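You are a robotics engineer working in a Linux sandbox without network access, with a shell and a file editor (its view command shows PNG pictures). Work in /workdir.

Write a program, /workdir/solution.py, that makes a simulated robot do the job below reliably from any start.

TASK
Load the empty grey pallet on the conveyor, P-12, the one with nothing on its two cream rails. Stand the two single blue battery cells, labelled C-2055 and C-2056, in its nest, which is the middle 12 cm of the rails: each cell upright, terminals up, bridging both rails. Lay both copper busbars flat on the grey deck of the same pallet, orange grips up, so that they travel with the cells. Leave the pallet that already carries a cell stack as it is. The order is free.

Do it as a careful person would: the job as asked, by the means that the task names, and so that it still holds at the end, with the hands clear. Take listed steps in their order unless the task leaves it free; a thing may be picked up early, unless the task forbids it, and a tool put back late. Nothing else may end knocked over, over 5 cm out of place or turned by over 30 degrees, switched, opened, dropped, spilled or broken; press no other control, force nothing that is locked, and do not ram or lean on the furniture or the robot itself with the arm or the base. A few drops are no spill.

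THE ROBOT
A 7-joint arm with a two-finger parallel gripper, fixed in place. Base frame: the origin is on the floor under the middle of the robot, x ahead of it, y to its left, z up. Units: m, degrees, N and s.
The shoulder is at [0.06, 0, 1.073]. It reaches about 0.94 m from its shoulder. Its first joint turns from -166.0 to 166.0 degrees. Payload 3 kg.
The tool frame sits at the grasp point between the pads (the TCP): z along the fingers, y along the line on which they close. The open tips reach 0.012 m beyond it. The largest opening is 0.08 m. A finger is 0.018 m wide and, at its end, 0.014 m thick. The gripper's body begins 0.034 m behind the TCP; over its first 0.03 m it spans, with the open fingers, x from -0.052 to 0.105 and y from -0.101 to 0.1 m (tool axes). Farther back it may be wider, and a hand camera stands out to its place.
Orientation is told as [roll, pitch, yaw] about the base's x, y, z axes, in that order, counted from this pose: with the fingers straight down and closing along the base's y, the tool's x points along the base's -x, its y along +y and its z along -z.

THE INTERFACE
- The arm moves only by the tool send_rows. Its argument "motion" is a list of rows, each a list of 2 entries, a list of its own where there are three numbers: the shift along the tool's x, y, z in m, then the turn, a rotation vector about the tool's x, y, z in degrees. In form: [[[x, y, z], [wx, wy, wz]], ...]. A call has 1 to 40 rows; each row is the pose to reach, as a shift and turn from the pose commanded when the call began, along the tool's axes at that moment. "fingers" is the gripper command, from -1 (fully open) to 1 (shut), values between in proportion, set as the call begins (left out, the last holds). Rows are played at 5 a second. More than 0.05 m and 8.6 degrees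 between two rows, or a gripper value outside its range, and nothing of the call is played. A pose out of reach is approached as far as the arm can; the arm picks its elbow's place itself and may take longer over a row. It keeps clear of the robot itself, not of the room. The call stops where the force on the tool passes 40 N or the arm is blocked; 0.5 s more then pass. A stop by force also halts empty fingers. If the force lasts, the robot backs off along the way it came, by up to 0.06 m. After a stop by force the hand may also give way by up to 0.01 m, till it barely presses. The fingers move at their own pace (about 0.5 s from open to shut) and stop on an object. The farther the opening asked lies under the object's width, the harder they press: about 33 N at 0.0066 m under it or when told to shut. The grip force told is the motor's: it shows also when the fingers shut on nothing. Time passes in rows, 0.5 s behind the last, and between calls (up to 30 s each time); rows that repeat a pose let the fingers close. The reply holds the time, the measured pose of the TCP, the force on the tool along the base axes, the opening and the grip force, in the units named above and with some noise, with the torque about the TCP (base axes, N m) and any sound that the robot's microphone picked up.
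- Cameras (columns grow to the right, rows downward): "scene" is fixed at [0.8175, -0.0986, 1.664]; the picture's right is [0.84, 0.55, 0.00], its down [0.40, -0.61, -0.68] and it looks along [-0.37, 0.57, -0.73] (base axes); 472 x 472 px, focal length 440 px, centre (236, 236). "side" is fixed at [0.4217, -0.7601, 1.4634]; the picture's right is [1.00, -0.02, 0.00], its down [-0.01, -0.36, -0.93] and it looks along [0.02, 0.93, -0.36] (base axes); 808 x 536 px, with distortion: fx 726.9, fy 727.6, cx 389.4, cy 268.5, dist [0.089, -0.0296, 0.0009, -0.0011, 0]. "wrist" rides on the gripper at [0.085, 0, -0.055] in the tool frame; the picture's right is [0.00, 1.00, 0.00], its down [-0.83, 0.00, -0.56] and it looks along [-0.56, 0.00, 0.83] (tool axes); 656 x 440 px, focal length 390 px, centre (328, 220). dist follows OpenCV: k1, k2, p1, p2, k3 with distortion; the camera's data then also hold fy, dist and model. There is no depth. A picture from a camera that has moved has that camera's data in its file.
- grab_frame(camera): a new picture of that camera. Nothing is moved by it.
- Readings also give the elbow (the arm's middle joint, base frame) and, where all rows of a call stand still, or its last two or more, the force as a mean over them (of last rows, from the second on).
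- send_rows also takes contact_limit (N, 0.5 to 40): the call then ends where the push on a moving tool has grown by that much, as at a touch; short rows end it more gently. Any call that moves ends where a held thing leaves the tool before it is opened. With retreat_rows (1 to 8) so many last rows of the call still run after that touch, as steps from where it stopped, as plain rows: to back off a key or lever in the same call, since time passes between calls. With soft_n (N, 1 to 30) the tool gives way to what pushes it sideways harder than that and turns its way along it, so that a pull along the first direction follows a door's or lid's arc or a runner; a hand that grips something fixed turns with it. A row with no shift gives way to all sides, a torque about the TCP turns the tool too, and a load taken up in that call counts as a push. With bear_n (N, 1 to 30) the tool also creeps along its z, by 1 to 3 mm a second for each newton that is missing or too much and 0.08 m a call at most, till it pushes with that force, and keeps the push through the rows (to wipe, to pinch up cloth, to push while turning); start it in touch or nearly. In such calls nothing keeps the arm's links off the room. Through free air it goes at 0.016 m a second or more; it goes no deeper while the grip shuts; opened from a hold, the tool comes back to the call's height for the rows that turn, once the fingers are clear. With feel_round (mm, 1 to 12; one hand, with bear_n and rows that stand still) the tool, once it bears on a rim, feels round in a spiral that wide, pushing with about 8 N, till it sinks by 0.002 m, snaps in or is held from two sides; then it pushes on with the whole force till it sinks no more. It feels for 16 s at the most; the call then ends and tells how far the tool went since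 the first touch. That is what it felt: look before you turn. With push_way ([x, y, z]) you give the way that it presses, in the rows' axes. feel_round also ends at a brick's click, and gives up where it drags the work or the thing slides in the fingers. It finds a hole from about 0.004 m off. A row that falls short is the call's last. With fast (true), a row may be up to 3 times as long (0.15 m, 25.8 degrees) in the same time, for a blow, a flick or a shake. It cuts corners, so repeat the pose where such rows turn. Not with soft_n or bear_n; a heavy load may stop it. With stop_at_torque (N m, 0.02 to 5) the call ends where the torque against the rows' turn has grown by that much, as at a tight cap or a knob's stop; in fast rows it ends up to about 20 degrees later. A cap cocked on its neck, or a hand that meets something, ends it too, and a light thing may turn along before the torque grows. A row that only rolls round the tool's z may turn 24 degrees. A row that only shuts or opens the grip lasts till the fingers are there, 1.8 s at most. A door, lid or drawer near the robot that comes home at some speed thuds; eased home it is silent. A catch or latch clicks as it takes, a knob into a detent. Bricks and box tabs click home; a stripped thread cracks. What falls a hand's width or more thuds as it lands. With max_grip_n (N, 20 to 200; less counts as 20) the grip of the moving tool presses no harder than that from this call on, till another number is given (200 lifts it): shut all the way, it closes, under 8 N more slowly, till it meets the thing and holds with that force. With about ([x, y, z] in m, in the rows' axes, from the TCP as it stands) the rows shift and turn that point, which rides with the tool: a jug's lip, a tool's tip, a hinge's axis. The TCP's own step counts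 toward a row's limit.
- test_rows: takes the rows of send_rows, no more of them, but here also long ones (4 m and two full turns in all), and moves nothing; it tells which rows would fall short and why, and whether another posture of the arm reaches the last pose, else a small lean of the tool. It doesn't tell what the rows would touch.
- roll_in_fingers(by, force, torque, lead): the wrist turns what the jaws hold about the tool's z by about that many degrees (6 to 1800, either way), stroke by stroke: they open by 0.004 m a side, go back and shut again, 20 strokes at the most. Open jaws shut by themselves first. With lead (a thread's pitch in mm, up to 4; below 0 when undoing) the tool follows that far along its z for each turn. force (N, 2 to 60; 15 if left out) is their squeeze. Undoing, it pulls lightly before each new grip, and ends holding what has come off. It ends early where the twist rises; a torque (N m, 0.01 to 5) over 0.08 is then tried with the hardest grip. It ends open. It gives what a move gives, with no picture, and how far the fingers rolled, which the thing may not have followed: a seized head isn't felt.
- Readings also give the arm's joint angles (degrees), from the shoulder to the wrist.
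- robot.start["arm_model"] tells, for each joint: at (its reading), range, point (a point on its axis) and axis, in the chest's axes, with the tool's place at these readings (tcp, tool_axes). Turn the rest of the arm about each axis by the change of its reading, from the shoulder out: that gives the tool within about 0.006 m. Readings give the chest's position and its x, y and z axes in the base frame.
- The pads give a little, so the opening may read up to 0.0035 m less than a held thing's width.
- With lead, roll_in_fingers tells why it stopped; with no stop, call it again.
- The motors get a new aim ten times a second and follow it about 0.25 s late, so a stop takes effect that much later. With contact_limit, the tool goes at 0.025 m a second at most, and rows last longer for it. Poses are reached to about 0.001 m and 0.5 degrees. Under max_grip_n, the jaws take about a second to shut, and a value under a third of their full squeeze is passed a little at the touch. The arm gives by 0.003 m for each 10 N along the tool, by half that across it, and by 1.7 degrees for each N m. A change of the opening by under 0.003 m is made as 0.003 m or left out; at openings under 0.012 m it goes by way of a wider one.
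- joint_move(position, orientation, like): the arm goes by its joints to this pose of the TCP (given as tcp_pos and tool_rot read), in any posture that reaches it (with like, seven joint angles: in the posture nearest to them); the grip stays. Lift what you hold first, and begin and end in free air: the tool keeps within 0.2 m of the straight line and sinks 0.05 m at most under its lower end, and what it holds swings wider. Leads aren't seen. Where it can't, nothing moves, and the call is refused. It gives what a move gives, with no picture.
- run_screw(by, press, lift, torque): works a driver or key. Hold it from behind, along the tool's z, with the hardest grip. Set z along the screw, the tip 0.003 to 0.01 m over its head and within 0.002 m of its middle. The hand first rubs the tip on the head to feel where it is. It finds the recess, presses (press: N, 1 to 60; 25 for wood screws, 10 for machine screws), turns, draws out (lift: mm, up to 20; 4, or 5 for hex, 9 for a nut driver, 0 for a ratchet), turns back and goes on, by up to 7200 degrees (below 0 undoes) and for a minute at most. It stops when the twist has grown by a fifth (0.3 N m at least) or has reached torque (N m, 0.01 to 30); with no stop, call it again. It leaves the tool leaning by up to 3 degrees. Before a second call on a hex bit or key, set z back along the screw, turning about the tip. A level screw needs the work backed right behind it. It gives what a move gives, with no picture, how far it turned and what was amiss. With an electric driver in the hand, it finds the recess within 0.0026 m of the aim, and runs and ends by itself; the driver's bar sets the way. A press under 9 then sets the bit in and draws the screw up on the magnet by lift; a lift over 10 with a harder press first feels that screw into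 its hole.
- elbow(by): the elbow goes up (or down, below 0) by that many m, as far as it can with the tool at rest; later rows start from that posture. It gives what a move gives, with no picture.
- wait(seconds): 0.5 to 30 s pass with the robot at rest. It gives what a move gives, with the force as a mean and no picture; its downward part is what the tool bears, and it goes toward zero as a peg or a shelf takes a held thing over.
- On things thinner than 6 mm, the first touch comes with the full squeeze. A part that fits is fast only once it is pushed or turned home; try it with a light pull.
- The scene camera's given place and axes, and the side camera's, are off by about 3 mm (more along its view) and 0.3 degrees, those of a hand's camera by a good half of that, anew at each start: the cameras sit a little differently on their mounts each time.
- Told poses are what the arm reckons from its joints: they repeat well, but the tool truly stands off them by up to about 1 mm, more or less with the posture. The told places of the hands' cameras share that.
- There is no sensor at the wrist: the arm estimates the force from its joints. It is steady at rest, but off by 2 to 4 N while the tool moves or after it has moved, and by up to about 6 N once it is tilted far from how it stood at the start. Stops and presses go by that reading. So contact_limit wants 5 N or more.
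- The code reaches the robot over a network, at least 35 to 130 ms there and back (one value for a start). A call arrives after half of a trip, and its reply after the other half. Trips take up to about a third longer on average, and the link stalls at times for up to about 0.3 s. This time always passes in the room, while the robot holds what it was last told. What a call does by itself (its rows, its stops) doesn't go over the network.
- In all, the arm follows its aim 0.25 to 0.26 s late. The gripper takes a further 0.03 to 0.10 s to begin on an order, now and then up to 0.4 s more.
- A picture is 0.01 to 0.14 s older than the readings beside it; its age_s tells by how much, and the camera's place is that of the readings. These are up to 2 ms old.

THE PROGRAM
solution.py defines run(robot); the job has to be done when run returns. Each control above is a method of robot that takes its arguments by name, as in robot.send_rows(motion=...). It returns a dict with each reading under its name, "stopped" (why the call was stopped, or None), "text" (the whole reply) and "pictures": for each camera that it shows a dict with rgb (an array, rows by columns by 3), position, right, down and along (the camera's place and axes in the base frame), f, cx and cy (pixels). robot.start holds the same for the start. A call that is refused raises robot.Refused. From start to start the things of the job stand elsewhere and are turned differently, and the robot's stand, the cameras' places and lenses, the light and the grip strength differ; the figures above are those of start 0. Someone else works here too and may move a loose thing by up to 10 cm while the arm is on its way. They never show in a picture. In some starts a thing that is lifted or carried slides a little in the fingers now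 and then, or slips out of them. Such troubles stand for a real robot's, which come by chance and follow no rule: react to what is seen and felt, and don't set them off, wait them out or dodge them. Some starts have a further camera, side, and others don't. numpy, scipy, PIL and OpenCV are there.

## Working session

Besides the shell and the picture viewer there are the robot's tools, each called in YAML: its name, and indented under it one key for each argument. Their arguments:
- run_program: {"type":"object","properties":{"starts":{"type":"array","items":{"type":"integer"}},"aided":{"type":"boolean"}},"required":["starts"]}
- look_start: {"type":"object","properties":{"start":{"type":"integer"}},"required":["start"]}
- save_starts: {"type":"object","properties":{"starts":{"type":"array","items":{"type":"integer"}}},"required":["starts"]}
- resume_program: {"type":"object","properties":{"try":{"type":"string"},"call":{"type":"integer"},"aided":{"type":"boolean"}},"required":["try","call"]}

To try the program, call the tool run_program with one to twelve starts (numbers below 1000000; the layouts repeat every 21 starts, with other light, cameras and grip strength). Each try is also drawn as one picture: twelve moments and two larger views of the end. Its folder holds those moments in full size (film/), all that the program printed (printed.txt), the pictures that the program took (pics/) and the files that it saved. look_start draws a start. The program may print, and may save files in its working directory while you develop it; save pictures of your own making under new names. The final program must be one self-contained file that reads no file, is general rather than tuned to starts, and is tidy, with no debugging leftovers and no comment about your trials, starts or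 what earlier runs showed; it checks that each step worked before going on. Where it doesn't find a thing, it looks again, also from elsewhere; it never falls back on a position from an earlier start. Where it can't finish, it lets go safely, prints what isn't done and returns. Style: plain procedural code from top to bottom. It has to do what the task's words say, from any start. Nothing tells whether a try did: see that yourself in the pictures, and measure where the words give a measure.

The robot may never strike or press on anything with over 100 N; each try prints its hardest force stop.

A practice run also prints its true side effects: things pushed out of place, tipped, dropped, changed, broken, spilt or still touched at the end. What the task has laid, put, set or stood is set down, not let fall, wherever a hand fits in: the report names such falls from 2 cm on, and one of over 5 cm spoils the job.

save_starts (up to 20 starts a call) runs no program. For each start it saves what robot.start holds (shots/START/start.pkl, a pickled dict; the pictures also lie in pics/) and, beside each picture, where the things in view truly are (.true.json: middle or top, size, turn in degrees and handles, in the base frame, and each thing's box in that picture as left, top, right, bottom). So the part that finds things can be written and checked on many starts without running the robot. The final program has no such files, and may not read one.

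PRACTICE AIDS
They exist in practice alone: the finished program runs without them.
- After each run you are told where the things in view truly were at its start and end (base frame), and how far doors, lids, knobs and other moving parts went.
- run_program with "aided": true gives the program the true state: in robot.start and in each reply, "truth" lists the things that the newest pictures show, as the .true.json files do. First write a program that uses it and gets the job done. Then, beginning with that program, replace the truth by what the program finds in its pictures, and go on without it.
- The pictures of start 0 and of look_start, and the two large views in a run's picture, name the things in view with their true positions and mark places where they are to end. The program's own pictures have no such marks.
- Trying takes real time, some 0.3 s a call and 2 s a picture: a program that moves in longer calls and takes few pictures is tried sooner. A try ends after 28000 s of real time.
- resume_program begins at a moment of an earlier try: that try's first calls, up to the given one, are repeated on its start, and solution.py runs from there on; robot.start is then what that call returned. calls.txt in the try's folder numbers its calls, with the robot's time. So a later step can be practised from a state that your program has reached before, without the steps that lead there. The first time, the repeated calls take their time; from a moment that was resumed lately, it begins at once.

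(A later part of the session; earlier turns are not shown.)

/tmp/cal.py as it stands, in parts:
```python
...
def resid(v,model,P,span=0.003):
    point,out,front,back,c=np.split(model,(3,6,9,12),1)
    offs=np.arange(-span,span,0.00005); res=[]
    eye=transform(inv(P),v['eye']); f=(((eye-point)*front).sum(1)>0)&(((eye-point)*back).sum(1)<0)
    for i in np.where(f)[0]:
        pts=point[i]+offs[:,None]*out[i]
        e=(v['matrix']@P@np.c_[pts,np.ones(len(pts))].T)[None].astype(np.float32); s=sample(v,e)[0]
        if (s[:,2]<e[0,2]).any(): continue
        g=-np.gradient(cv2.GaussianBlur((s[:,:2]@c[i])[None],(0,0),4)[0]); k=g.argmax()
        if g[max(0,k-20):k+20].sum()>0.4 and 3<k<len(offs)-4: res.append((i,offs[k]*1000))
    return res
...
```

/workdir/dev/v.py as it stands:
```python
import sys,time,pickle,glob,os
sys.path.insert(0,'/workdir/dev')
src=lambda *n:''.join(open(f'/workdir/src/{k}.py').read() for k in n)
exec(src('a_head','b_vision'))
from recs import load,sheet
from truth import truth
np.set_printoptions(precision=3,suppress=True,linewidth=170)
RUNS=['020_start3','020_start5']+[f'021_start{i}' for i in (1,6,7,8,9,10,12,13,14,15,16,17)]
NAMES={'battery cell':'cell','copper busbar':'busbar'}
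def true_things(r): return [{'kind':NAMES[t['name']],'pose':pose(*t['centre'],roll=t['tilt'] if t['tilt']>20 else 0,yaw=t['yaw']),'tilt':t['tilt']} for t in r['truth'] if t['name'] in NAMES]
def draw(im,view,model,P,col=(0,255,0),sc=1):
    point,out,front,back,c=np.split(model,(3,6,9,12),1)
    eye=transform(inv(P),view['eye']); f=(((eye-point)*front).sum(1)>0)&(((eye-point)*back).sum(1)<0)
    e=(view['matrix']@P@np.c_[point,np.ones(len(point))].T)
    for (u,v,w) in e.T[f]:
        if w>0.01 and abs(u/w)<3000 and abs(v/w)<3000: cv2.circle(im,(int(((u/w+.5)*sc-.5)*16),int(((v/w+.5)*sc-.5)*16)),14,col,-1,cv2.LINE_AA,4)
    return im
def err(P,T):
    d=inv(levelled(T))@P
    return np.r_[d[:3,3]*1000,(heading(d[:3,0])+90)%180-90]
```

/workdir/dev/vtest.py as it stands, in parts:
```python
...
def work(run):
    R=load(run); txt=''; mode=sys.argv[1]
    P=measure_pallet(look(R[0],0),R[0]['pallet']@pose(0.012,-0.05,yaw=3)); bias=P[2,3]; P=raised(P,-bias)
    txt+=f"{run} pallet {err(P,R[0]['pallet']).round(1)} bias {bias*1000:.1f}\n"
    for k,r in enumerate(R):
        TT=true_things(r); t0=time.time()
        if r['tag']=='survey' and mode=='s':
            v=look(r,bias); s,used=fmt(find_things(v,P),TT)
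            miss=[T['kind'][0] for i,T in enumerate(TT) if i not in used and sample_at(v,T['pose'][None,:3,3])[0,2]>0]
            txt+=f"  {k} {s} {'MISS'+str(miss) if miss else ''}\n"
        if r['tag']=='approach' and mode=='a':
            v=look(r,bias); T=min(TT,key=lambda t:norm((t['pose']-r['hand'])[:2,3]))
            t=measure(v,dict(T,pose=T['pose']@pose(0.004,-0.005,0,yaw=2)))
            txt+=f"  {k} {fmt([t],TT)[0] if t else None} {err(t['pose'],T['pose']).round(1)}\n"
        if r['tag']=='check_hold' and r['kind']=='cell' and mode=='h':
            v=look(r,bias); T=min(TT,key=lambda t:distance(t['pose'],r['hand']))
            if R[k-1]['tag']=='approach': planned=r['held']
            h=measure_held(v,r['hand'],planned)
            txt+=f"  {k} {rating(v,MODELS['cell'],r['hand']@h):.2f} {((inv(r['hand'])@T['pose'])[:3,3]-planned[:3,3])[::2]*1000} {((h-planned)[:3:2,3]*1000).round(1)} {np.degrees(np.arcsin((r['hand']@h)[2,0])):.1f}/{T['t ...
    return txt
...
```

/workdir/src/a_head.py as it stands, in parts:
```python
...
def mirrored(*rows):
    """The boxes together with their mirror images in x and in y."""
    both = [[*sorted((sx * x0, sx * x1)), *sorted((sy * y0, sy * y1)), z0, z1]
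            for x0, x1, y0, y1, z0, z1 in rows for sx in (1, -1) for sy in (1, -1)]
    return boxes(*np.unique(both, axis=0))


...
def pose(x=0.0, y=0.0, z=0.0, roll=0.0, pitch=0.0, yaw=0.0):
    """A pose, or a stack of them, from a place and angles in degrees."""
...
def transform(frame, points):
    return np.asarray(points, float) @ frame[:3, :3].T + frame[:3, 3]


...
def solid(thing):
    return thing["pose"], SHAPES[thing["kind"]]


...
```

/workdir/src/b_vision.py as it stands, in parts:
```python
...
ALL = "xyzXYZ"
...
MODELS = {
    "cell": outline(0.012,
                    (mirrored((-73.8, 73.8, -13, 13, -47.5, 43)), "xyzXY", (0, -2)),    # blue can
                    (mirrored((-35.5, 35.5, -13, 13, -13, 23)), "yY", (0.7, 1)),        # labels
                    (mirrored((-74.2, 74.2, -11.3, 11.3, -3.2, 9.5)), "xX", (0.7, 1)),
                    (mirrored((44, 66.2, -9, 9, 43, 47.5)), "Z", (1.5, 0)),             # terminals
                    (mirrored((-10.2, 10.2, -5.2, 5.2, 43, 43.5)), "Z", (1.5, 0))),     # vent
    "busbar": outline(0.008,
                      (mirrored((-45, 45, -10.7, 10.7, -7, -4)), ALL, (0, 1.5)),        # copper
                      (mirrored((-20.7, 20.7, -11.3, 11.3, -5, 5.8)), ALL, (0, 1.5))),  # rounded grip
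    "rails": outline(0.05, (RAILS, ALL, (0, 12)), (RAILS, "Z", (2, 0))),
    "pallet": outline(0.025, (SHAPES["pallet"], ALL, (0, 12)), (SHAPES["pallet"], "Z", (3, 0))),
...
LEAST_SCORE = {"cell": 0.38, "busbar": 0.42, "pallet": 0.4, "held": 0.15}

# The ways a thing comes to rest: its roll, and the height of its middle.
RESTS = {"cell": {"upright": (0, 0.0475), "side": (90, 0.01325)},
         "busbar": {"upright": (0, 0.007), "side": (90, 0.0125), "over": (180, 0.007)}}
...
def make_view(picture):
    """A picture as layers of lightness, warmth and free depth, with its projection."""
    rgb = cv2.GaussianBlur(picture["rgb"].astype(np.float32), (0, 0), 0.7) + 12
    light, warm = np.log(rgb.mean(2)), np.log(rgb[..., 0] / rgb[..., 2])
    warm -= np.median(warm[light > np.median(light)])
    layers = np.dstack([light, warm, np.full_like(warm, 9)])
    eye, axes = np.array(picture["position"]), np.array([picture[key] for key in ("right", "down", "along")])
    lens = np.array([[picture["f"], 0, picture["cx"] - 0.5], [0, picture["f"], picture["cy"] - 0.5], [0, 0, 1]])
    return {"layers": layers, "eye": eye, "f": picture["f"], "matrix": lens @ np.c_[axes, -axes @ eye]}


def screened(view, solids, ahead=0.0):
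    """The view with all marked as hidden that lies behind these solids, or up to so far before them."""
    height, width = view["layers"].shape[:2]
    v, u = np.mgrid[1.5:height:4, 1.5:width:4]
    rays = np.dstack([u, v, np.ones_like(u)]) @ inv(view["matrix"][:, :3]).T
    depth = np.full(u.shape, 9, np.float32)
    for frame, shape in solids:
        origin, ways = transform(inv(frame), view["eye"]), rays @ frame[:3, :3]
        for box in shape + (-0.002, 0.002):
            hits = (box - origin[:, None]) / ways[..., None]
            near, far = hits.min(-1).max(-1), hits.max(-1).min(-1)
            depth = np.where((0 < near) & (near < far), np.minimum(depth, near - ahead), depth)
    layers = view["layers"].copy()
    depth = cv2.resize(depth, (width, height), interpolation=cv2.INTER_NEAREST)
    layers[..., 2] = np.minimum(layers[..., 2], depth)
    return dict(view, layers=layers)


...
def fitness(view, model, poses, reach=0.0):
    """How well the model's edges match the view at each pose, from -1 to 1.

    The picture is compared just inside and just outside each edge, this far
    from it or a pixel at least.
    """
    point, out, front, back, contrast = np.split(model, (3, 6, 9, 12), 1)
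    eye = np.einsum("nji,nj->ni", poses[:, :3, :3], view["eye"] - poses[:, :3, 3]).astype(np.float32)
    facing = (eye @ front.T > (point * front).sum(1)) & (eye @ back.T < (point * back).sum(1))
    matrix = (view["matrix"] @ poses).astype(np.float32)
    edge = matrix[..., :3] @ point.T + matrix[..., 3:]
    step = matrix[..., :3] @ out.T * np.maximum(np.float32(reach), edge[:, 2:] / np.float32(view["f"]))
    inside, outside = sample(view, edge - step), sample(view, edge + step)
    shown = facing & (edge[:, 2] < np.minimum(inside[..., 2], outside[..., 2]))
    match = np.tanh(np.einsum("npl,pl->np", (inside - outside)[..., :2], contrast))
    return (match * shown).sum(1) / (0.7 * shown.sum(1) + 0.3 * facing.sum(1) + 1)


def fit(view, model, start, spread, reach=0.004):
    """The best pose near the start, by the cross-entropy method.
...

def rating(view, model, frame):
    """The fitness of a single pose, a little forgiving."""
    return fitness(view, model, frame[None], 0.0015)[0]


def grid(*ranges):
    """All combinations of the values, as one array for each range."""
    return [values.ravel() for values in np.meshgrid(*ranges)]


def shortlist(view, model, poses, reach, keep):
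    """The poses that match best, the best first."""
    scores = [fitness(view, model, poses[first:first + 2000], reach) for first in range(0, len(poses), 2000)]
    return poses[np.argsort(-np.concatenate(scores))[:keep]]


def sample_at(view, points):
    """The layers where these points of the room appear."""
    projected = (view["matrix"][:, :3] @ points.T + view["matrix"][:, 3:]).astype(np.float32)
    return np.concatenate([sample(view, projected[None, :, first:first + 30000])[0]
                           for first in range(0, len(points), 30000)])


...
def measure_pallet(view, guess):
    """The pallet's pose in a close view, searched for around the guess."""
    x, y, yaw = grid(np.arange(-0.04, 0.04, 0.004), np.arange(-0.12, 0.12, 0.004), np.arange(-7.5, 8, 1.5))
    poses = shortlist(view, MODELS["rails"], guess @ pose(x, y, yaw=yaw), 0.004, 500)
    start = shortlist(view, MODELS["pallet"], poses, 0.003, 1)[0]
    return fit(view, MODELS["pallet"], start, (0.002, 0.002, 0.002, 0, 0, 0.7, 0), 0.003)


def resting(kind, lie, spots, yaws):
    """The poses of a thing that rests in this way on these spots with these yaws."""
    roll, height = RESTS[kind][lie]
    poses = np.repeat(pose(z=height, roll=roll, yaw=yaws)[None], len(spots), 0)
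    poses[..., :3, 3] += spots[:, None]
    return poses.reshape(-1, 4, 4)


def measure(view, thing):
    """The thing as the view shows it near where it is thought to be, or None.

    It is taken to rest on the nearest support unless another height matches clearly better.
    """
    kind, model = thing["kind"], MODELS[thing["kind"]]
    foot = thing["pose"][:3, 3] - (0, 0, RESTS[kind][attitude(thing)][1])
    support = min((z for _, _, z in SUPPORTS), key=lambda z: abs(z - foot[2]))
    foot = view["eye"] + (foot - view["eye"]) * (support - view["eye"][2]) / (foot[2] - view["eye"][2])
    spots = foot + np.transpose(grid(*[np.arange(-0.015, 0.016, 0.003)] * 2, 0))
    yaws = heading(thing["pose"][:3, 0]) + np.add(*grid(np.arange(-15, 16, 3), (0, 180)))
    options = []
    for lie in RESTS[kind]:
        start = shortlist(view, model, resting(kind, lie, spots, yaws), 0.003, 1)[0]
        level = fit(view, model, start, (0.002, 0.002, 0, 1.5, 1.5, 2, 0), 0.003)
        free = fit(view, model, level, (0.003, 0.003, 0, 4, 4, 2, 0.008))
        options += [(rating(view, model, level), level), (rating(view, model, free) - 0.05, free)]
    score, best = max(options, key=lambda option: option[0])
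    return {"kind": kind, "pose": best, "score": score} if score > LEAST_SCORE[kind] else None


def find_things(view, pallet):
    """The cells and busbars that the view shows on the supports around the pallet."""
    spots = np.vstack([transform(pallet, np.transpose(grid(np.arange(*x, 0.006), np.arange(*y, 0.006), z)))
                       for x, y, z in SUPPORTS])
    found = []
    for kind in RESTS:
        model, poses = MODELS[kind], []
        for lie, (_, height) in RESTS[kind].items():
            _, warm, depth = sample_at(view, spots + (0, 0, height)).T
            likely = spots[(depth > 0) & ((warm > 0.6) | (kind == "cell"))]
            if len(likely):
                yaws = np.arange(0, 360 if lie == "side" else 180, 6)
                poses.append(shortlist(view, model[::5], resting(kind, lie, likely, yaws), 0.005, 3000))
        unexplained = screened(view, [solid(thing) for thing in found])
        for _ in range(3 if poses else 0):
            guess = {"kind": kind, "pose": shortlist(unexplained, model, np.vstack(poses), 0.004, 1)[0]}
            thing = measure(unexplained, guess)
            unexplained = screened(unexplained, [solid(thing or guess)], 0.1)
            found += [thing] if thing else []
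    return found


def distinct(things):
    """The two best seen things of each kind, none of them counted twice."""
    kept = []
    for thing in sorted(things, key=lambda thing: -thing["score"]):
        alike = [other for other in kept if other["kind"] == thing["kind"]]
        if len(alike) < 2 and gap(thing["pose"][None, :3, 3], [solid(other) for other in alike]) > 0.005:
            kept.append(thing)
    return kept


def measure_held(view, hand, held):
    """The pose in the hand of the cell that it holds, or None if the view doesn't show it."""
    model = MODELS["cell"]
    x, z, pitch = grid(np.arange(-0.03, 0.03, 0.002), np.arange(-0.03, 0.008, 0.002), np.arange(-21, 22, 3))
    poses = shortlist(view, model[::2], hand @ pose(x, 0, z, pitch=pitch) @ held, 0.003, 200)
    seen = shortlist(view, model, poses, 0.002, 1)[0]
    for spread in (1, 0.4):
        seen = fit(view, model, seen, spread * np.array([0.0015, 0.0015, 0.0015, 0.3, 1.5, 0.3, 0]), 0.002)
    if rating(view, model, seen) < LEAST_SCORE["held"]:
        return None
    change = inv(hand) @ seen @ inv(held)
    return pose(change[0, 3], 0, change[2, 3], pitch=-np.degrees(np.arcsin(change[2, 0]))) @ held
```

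View /tmp/m.png

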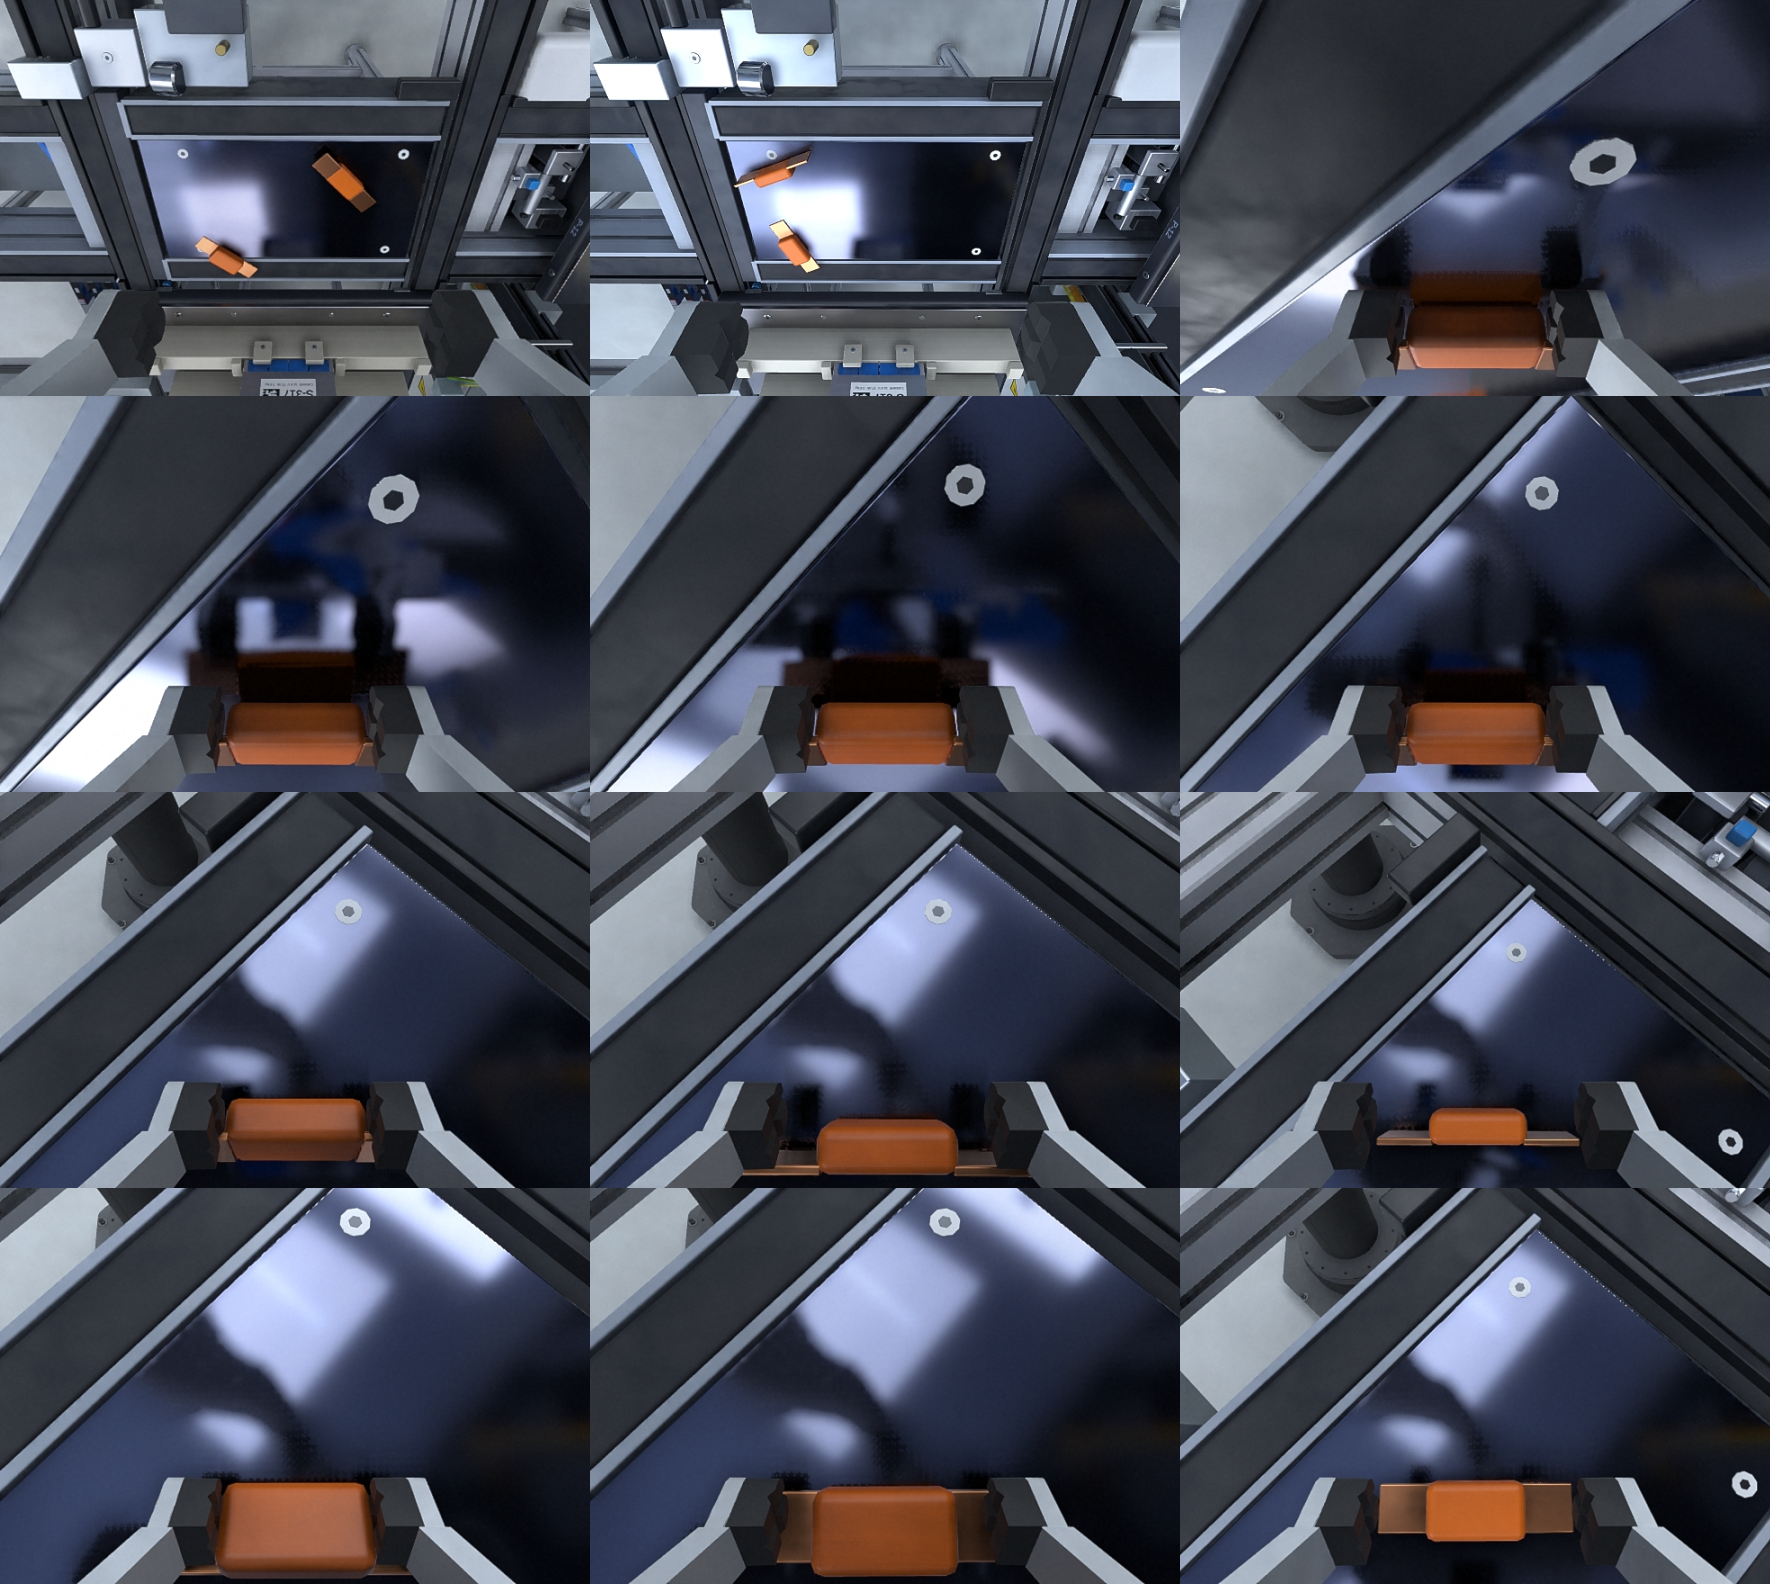

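```bash
cd /workdir && python - <<'E'
s=open('src/b_vision.py').read()
s=s.replace('"xyzXY", (0, -2)),    #','"xyzXY", (0, -2, 0)),  #').replace('(0.7, 1)),        #','(0.7, 1, 0)),      #').replace('(0.7, 1)),','(0.7, 1, 0)),')
s=s.replace('(1.5, 0)),             #','(1.5, 0, 0)),           #').replace('(1.5, 0))),     #','(1.5, 0, 0))),   #')
s=s.replace('''ALL, (0, 1.5)),        # copper
                      (mirrored((-20.7, 20.7, -11.3, 11.3, -5, 5.8)), ALL, (0, 1.5))),  # rounded grip''','''ALL, (0, 0.6, 1)),    # copper
                      (mirrored((-21, 21, -11.5, 11.5, -5, 6)), ALL, (0, 0.3, 1.2)),    # rounded grip
                      (mirrored((-21.5, 21.5, -9, 9, -7.2, -7)), "z", (0, 0.3, 1.2))),''')
s=s.replace('(0, 12))','(0, 12, 0))').replace('(2, 0))','(2, 0, 0))').replace('(3, 0))','(3, 0, 0))')
s=s.replace('''    layers = np.dstack([light, warm, np.full_like(warm, 9)])''','''    layers = np.dstack([light, warm, warm * rgb.mean(2) / 150, np.full_like(warm, 9)])''')
s=s.replace('layers[..., 2] = np.minimum(layers[..., 2], depth)','layers[..., 3] = np.minimum(layers[..., 3], depth)')
s=s.replace('np.minimum(inside[..., 2], outside[..., 2])','np.minimum(inside[..., 3], outside[..., 3])').replace('(inside - outside)[..., :2]','(inside - outside)[..., :3]')
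s=s.replace('_, warm, depth = sample_at','_, warm, _, depth = sample_at')
s=s.replace('''def rating(view, model, frame):
    """The fitness of a single pose, a little forgiving."""
    return fitness(view, model, frame[None], 0.0015)[0]
''','''def rating(view, model, frame):
    """The fitness of a single pose, forgiving up to two pixels."""
    return fitness(view, model, frame[None], 2 * norm(frame[:3, 3] - view["eye"]) / view["f"])[0]
''').replace('''    return fitness(view, model, frame[None], 2 * norm(frame[:3, 3] - view["eye"]) / view["f"])[0]''','''    reach = 1.7 * norm(transform(frame, model[:, :3].mean(0)) - view["eye"]) / view["f"]
    return fitness(view, model, frame[None], reach)[0]''')
s=s.replace('''def sample_at(''','''def search(view, model, poses, spread, reach, tries):
    """The best of some fits, begun at those poses that match well and are unlike each other."""
    poses = shortlist(view, model, poses, reach, 500)
    fits = []
    while len(poses) and len(fits) < tries:
        fits.append(fit(view, model, poses[0], spread, reach))
        apart = np.abs((poses - poses[0]) @ (model[::20, :3] @ np.eye(3, 4) + (0, 0, 0, 1)).T).max((1, 2))
        poses = poses[apart > 2.5 * reach]
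    return max(fits, key=lambda frame: rating(view, model, frame))


def sample_at(''')
s=s.replace('''    start = shortlist(view, MODELS["pallet"], poses, 0.003, 1)[0]
    return fit(view, MODELS["pallet"], start, (0.002, 0.002, 0.002, 0, 0, 0.7, 0), 0.003)''','''    return search(view, MODELS["pallet"], poses, (0.002, 0.002, 0.002, 0, 0, 0.7, 0), 0.003, 3)''')
a=s.index('    options = []\n'); b=s.index('def find_things')
s=s[:a]+'''    fits = {lie: search(view, model, resting(kind, lie, spots, yaws), ON_SUPPORT, 0.003, 2) for lie in RESTS[kind]}
    best = fits[max(fits, key=lambda lie: rating(view, model, fits[lie]) + 0.02 * (lie == "upright"))]
    free = fit(view, model, best, (0.003, 0.003, 0, 4, 4, 2, 0.008))
    if rating(view, model, free) > rating(view, model, best) + 0.06:
        best = free
    score = rating(view, model, best)
    return {"kind": kind, "pose": best, "score": score} if score > LEAST_SCORE[kind] else None


'''+s[b:]
a=s.index('        for _ in range(3 if poses'); b=s.index('def distinct')
s=s[:a]+'''        for _ in range(3 if poses else 0):
            guess = search(unexplained, model, np.vstack(poses), ON_SUPPORT, 0.004, 8)
            thing = measure(unexplained, {"kind": kind, "pose": guess})
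            if not thing:
                break
            found.append(thing)
            unexplained = screened(unexplained, [solid(thing)], 0.1)
    return found


'''+s[b:]
a=s.index('    x, z, pitch = grid(np.arange(-0.03'); 
s=s[:a]+'''    for extent in (0.25, 1):
        x, y, z, pitch = grid(extent * np.linspace(-0.028, 0.028, 29), np.linspace(-0.004, 0.004, 5),
                              extent * np.linspace(-0.03, 0.01, 17), extent * np.linspace(-18, 18, 13))
        poses = shortlist(view, model[::3], hand @ pose(x, y, z, pitch=pitch) @ held, 0.002, 2000)
        seen = search(view, model, poses, (0.001, 0.001, 0.001, 0.3, 1.5, 0.3, 0), 0.0015, 6)
        if rating(view, model, seen) > LEAST_SCORE["held"]:
            change = inv(hand) @ seen @ inv(held)
            return pose(change[0, 3], 0, change[2, 3], pitch=-np.degrees(np.arcsin(change[2, 0]))) @ held
    return None


'''
s=s.replace('''# The ways a thing comes''','''ON_SUPPORT = (0.002, 0.002, 0, 1.5, 1.5, 2, 0)     # how far a fit lets a resting thing stray

# The ways a thing comes''')
open('src/b_vision.py','w').write(s)
E
sed -i 's/\[0,2\]>0\]/[0,3]>0]/' dev/vtest.py; sed -i 's/(s\[:,2\]<e/(s[:,3]<e/; s/s\[:,:2\]@c/s[:,:3]@c/' /tmp/cal.py
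export OMP_NUM_THREADS=1 OPENBLAS_NUM_THREADS=1; python dev/vtest.py a | tr '\n' '|' | sed 's/|\([0-9]\)/\n\1/g; s/  */ /g; s/ \[[^]]*\]//g'; echo;  python dev/vtest.py h | tr '\n' '|' | sed 's/|\([0-9]\)/\n\1/g; s/  */ /g; s/\([0-9]\) \[[^]]*\] \[/\1 [/g'
```

```text
020_start3 pallet bias -1.1| 3 C0.65| 10 C0.66| 17 B0.75| 24 B0.77
020_start5 pallet bias 3.8| 3 C0.68| 10 C0.64| 17 B0.71| 24 B0.72
021_start1 pallet bias 0.9| 2 C0.67| 8 C0.68| 14 B0.73| 20 B0.60| 26 B0.69
021_start6 pallet bias -1.4| 2 C0.68| 8 C0.67| 14 B0.61| 20 B0.63| 26 B0.70
021_start7 pallet bias 2.6| 2 C0.67| 6 C0.66| 12 C0.66| 18 B0.65| 24 B0.55| 27 B0.73
021_start8 pallet bias -0.6| 2 C0.62| 8 C0.64| 12 C0.64| 18 B0.62![ 0 2 -1 1] 0/6| 24 B0.70
021_start9 pallet bias -0.2| 2 C0.62| 8 C0.65| 14 B0.66| 20 B0.63| 26 B0.70
021_start10 pallet bias -1.9| 2 C0.69| 8 C0.65| 14 B0.66| 18 B0.64| 24 B0.67
021_start12 pallet bias 3.7| 2 C0.65| 8 C0.65| 14 B0.64| 17 B0.63| 23 B0.73| 29 B0.65
021_start13 pallet bias 2.2| 2 C0.68| 8 C0.67| 14 B0.65| 20 B0.66
021_start14 pallet bias 1.6| 2 C0.62| 8 C0.67| 11 C0.67| 17 B0.64| 23 B0.69
021_start15 pallet bias -0.2| 2 C0.65| 6 C0.67| 12 B0.78| 17 B0.79| 23 B0.68
021_start16 pallet bias -0.3| 2 C0.65| 8 C0.67| 14 B0.70| 20 B0.57![-6 1 -2 0] 1/0| 26 B0.68
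021_start17 pallet bias 1.1| 2 C0.62| 8 C0.65| 14 B0.66| 20 B0.65|
020_start3 pallet [0.2 0.4 0. 0. ] bias -1.1| 4 0.16 [3.3 2.6] 0.1/1 0.6| 5 0.14 [0.1 0. ] 6.2/1 0.6| 6 0.31 [3. 0.6] 1.1/1 0.6| 11 0.39 [1.5 0.1] -0.1/0 0.5| 12 0.47 [1.3 0. ] -0.1/0 0.5| 13 0.32 [1.2 0.4] -0.2/0 0.5
020_start5 pallet [ 1.7 0.7 0. -0.2] bias 3.8| 4 0.14 [4.6 2.5] -5.4/0 0.5| 5 0.16 [ 1.1 -3.7] 0.4/1 0.5| 6 0.28 [ 2.9 -2.2] -0.8/0 0.6| 11 0.21 [0. 0.6] -0.2/0 0.5| 12 0.19 [-0.3 0.5] -0.2/0 0.5| 13 0.19 [1.6 0.6] -0.3/0 0.5
021_start1 pallet [ 1.7 1.9 0. -0.2] bias 0.9| 3 0.15 [ 0.8 -0.5] 1.0/1 0.6| 4 0.16 [ 0.8 -0.7] 0.8/1 0.6| 5 0.19 [ 1.3 -0.5] 1.2/1 0.6| 9 0.16 [ 0.7 -1.5] -0.7/1 0.5| 10 0.16 [ 0.7 -1.9] -0.8/1 0.5| 11 0.18 [ 0.4 -0.8] -1.4/1 0.6
021_start6 pallet [-0.6 0.2 0. 0.3] bias -1.4| 3 0.54 [ 0.6 -0.2] -1.4/1 0.6| 4 0.42 [ 0.6 -0.2] -1.4/1 0.6| 5 0.50 [ 1. -0.5] -1.1/1 0.6| 9 0.33 [-0.3 -0.2] 0.6/0 0.5| 10 0.48 [-0.2 -0.4] 0.5/0 0.5| 11 0.43 [ 0.3 -0.5] 0.0/1 0.5
021_start7 pallet [-2.3 -1.7 0. -0.1] bias 2.6| 3 0.17 [-0.8 0.1] -0.1/0 0.6| 7 0.19 [-1. -1.3] -0.8/0 0.6| 8 0.19 [-1. -1.3] -0.8/0 0.6| 9 0.18 [-2.2 -0.3] -0.1/0 0.6| 13 0.16 [-1.4 -0. ] -0.4/0 0.5| 14 0.17 [-1.4 -0.1] -0.4/0 0.5| 15 0.16 [-0.4 0. ] -0.1/0 0.5
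021_start8 pallet [ 1.1 -0.6 0. -0. ] bias -0.6| 3 0.32 [ 2.2 -0.4] -1.2/1 0.5| 4 0.28 [ 2.1 -0.1] -1.1/1 0.5| 5 0.54 [ 1.6 -0.6] -1.7/2 0.6| 9 0.54 [ 1.7 -0.9] -1.1/1 0.5| 13 0.47 [ 1.7 -1. ] -1.1/1 0.5| 14 0.39 [ 2. -0.8] -1.2/1 0.5| 15 0.49 [ 2. -1.2] -0.4/0 0.5
021_start9 pallet [ 0. -1.1 0. 0.1] bias -0.2| 3 0.39 [-0.7 -0.4] -0.4/1 0.5| 4 0.41 [-0.7 -0.4] -0.4/1 0.5| 5 0.22 [ 0.5 -0.1] -0.9/1 0.5| 9 0.43 [0.6 0.1] 0.4/0 0.5| 10 0.32 [0.3 0.4] 0.4/0 0.5| 11 0.29 [0.6 0.1] -0.0/0 0.6
021_start10 pallet [-1.4 -0.1 0. -0.1] bias -1.9| 3 0.19 [ 0.4 -0.5] 0.1/0 0.5| 4 0.14 [ 0.3 -0.5] -0.1/0 0.5| 5 0.52 [-1.1 -0.2] 0.2/0 0.5| 9 0.36 [0.9 0.4] 1.0/3 0.5| 10 0.20 [-0.8 -0.6] -0.5/1 0.5| 11 0.38 [-1.1 -0. ] 0.4/0 0.5
021_start12 pallet [-1.9 0.4 0. -0. ] bias 3.7| 3 0.26 [-1.4 -0.9] 0.6/1 0.5| 4 0.39 [-1.8 -1.3] 0.1/1 0.6| 5 0.21 [-1.6 -0.8] 0.7/1 0.5| 9 0.24 [-0.3 -0.9] -1.2/1 0.5| 10 0.33 [-0.8 -1. ] -1.2/1 0.5| 11 0.25 [-0.6 -0.8] -0.6/1 0.5
021_start13 pallet [1.1 1.7 0. 0.1] bias 2.2| 3 0.32 [-0.1 0. ] 1.1/1 0.5| 4 0.47 [-0.1 -0.1] 0.7/1 0.5| 5 0.41 [0.4 0. ] 1.3/1 0.5| 9 0.22 [0.6 1.1] 0.2/0 0.5| 10 0.24 [0.7 0.7] 0.2/0 0.5| 11 0.36 [0.7 1.1] 0.0/0 0.5
021_start14 pallet [-3. 0.4 0. -0.1] bias 1.6| 3 0.14 [-2.1 0.1] -1.1/1 0.5| 4 0.21 [-1.9 0.3] -1.1/1 0.5| 5 0.15 [-1.8 0.2] -1.0/1 0.6| 12 0.32 [-2.5 -0.1] -0.5/5 0.6| 13 0.45 [-2.5 -0.4] -0.6/5 0.7| 14 0.18 [-1.8 0.1] 0.4/0 0.6
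021_start15 pallet [-2.9 -0.3 0. 0.1] bias -0.2| 3 0.41 [-1.5 -0.7] -0.5/1 0.5| 7 0.48 [-1.8 -0.4] 0.6/1 0.6| 8 0.48 [-1.7 -0.3] 0.5/1 0.6| 9 0.46 [-2.3 -0.1] 0.1/0 0.5
021_start16 pallet [-0.2 -1.5 0. 0.2] bias -0.3| 3 0.25 [-1. -0.9] 0.7/1 0.5| 4 0.23 [-1.1 -0.8] 0.7/1 0.5| 5 0.20 [-0.6 -0.3] 1.0/1 0.5| 9 0.40 [1. 0.6] 0.8/2 0.5| 10 0.38 [1.4 0.7] 1.0/1 0.5| 11 0.20 [-0.5 -0. ] 0.5/1 0.5
021_start17 pallet [ 1.1 -0.8 0. 0.2] bias 1.1| 3 0.51 [ 2.2 -0.5] -1.0/1 0.5| 4 0.55 [ 1.9 -0.6] -1.0/1 0.6| 5 0.46 [ 2.1 -0.6] -0.9/1 0.6| 9 0.11 [1.5 2.5] 1.4/1 0.6| 10 0.21 [ 1.4 -0.3] 0.2/5 0.6| 11 0.39 [ 1.2 -0.6] 0.2/1 0.5|
```

```bash
cd /workdir && wc -l src/* && cat src/a_head.py
```

```text
  188 src/a_head.py
  269 src/b_vision.py
  198 src/c_plan.py
   80 src/d_motion.py
  104 src/e_job.py
  839 total
"""Load the empty pallet with two battery cells and two copper busbars.

Poses are 4 x 4 matrices in the base frame. The hand's frame has its origin at
the TCP, x pointing away from the wrist camera, y along the closing line and z
up the wrist. The pallet's frame has its origin on the floor under the nest, x
across the rails away from the robot and y along them, away from the tray.
A thing is a dict of its "kind" and its "pose"; its frame lies in its middle,
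with x along its length and z toward its terminals or its grip.
"""

from itertools import product

import cv2
import numpy as np
from numpy.linalg import inv, norm
from scipy.spatial.transform import Rotation


# ---------------------------------------------------------------- dimensions

def boxes(*rows):
    """Boxes in m, from rows of x0, x1, y0, y1, z0, z1 in mm."""
    return np.array(rows, float).reshape(-1, 3, 2) / 1000


def mirrored(*rows):
    """The boxes together with their mirror images in x and in y."""
    both = [[*sorted((sx * x0, sx * x1)), *sorted((sy * y0, sy * y1)), z0, z1]
            for x0, x1, y0, y1, z0, z1 in rows for sx in (1, -1) for sy in (1, -1)]
    return boxes(*np.unique(both, axis=0))


TRAY_Z, DECK_Z, RAIL_Z = 0.851, 0.899, 0.951

SHAPES = {
    "cell": mirrored((-74, 74, -13.25, 13.25, -47.5, 43.5),     # can
                     (44, 66, -9, 9, 43.5, 47.5)),              # terminals
    "busbar": boxes((-45, 45, -10.5, 10.5, -7, -4),             # copper
                    (-22, 22, -12.5, 12.5, -7, 7)),             # grip
    "pallet": mirrored((47.5, 77.5, -190, 190, 899, 951),       # rails
                       (47.5, 77.5, 63, 77, 951, 961),          # ends of the nest
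                       (77.5, 85.5, 22, 48, 933, 961),          # side tabs
                       (53, 77.5, 175, 190, 951, 963)),         # end blocks
}

# What stands around the empty pallet, in its frame.
STATION = boxes((-115, 115, -232, 210, 600, 899),               # its deck
                (-215, -115, -230, -190, 600, 900),             # its stopper
                (-160, 135, -950, -232, 600, 851),              # tray and conveyor
                (-400, -160, -950, -232, 600, 872),             # fittings beside the tray
                (135, 400, -815, -345, 600, 887),               # loaded pallet
                (173, 345, -772, -384, 600, 950),               # its rails
                (178, 340, -660, -495, 600, 1040),              # its stack
                (150, 260, -350, -240, 600, 1800))              # cable post

HAND = boxes((-21, 21, -101, 101, 34, 47),                      # body, in three tiers
             (-26, 26, -101, 101, 47, 56),
             (-32, 32, -101, 101, 56, 110),
             (30, 52, -15, 15, 45, 110),                        # box on its front
             (-105, -65, -45, 45, 50, 100),                     # camera
             (-55, 55, -55, 55, 110, 280))                      # wrist

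# Where the things go, as x, y, z and yaw in the pallet's frame.
PLACES = {
    "cell": [(0, 0.034, RAIL_Z + 0.0475, 0), (0, -0.034, RAIL_Z + 0.0475, 0)],
    "busbar": [(x, y, DECK_Z + 0.007, 90) for y in (-0.154, 0.154) for x in (0.013, -0.019)],
}

SHOULDER = np.array([0.06, 0, 1.073])
TOOL_AXES = np.array([-1, 1, -1])       # signs that take the hand's axes to the tool's
HOVER = {"cell": 0.075, "busbar": 0.1}  # height of the last look over a grip


# ------------------------------------------------------------------ geometry

def pose(x=0.0, y=0.0, z=0.0, roll=0.0, pitch=0.0, yaw=0.0):
    """A pose, or a stack of them, from a place and angles in degrees."""
    values = np.stack(np.broadcast_arrays(x, y, z, roll, pitch, yaw), -1).astype(float)
    result = np.zeros(values.shape[:-1] + (4, 4))
    result[..., :3, :3] = Rotation.from_euler("xyz", values[..., 3:], degrees=True).as_matrix()
    result[..., :3, 3] = values[..., :3]
    result[..., 3, 3] = 1
    return result


def transform(frame, points):
    return np.asarray(points, float) @ frame[:3, :3].T + frame[:3, 3]


def raised(frame, height):
    return pose(z=height) @ frame


def heading(vector):
    return np.degrees(np.arctan2(vector[1], vector[0]))


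def levelled(frame):
    """The level frame at the same place and with the same yaw."""
    return pose(*frame[:3, 3], yaw=heading(frame[:3, 0]))


def distance(a, b):
    return norm(a[:3, 3] - b[:3, 3])


def wrist_turn(hand):
    """The hand's yaw against the arm's direction, within the wrist's range."""
    return (heading(hand[:3, 0]) - heading(hand[:3, 3] - SHOULDER) + 135) % 360 - 135


def between(start, goal, step=0.04):
    """Hand poses on the straight way to the goal, turning as the wrist allows."""
    ends = []
    for hand in (start, goal):
        roll, pitch, _ = Rotation.from_matrix(hand[:3, :3]).as_euler("xyz", degrees=True)
        ends.append(np.r_[hand[:3, 3], roll, pitch, heading(hand[:3, 3] - SHOULDER) + wrist_turn(hand)])
    change = ends[1] - ends[0]
    count = int(max(norm(change[:3]) / step, np.abs(change[3:]).sum() / 7.5)) + 1
    return list(pose(*(ends[0] + np.outer(np.arange(1, count + 1) / count, change)).T))


def solid(thing):
    return thing["pose"], SHAPES[thing["kind"]]


def station(job):
    return [(job["pallet"], STATION), (job["pallet"], SHAPES["pallet"])]


def hand_shape(opening):
    y = opening * 500
    return np.vstack([HAND, mirrored((-9, 9, y, y + 14, -12, 0), (-9, 9, y, y + 20, 0, 12),
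                                     (-10, 10, y, y + 26, 12, 34))])


def skin(shape, spacing=0.015):
    """Points over the undersides and the upright edges of the boxes."""
    points = []
    for box in shape:
        x, y, z = (np.linspace(low, high, int((high - low) / spacing) + 2) for low, high in box)
        points += [*product(x, y, z[:1]), *product(box[0], box[1], z[1:])]
    return np.array(points)


def gap(points, solids):
    """The least distance from the points to the solids; below zero inside one."""
    least = 1.0
    for frame, shape in solids:
        local = transform(inv(frame), points)[:, None]
        least = min(least, np.maximum(shape[..., 0] - local, local - shape[..., 1]).max(-1).min())
    return least


def reachable(hand):
    """Whether the arm gets its wrist, 0.207 m over the TCP, to this pose."""
    arm = transform(hand, (0, 0, 0.207)) - SHOULDER
    along = arm @ hand[:3, 2]
    stretch = np.hypot(along, np.sqrt(arm @ arm - along ** 2) - 0.088)
    return stretch < 0.712 and -105 < wrist_turn(hand) < 185


def drawn_in(hand):
    """The pose, brought nearer to the shoulder as far as the arm's reach needs it."""
    inward = (SHOULDER - hand[:3, 3]) * (1, 1, 0)
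    for _ in range(60):
        if reachable(hand):
            break
        hand = pose(*(0.003 * inward / norm(inward))) @ hand
    return hand


def attitude(thing):
    """How a thing lies: "upright", on its "side" or "over" on its top."""
    up = thing["pose"][2, 2]
    return "upright" if up > 0.7 else "side" if up > -0.7 else "over"


def in_place(job, thing):
    local = inv(job["pallet"]) @ thing["pose"]
    x, y, z = local[:3, 3]
    if thing["kind"] == "cell":
        return (local[2, 2] > np.cos(np.radians(3)) and abs(local[1, 0]) < 0.1
                and abs(x) < 0.008 and abs(abs(y) - 0.034) < 0.011 and abs(z - 0.0475 - RAIL_Z) < 0.005)
    return (local[2, 2] > np.cos(np.radians(8)) and abs(x) < 0.04 and abs(y) < 0.19
            and abs(z - 0.007 - DECK_Z) < 0.005)
```

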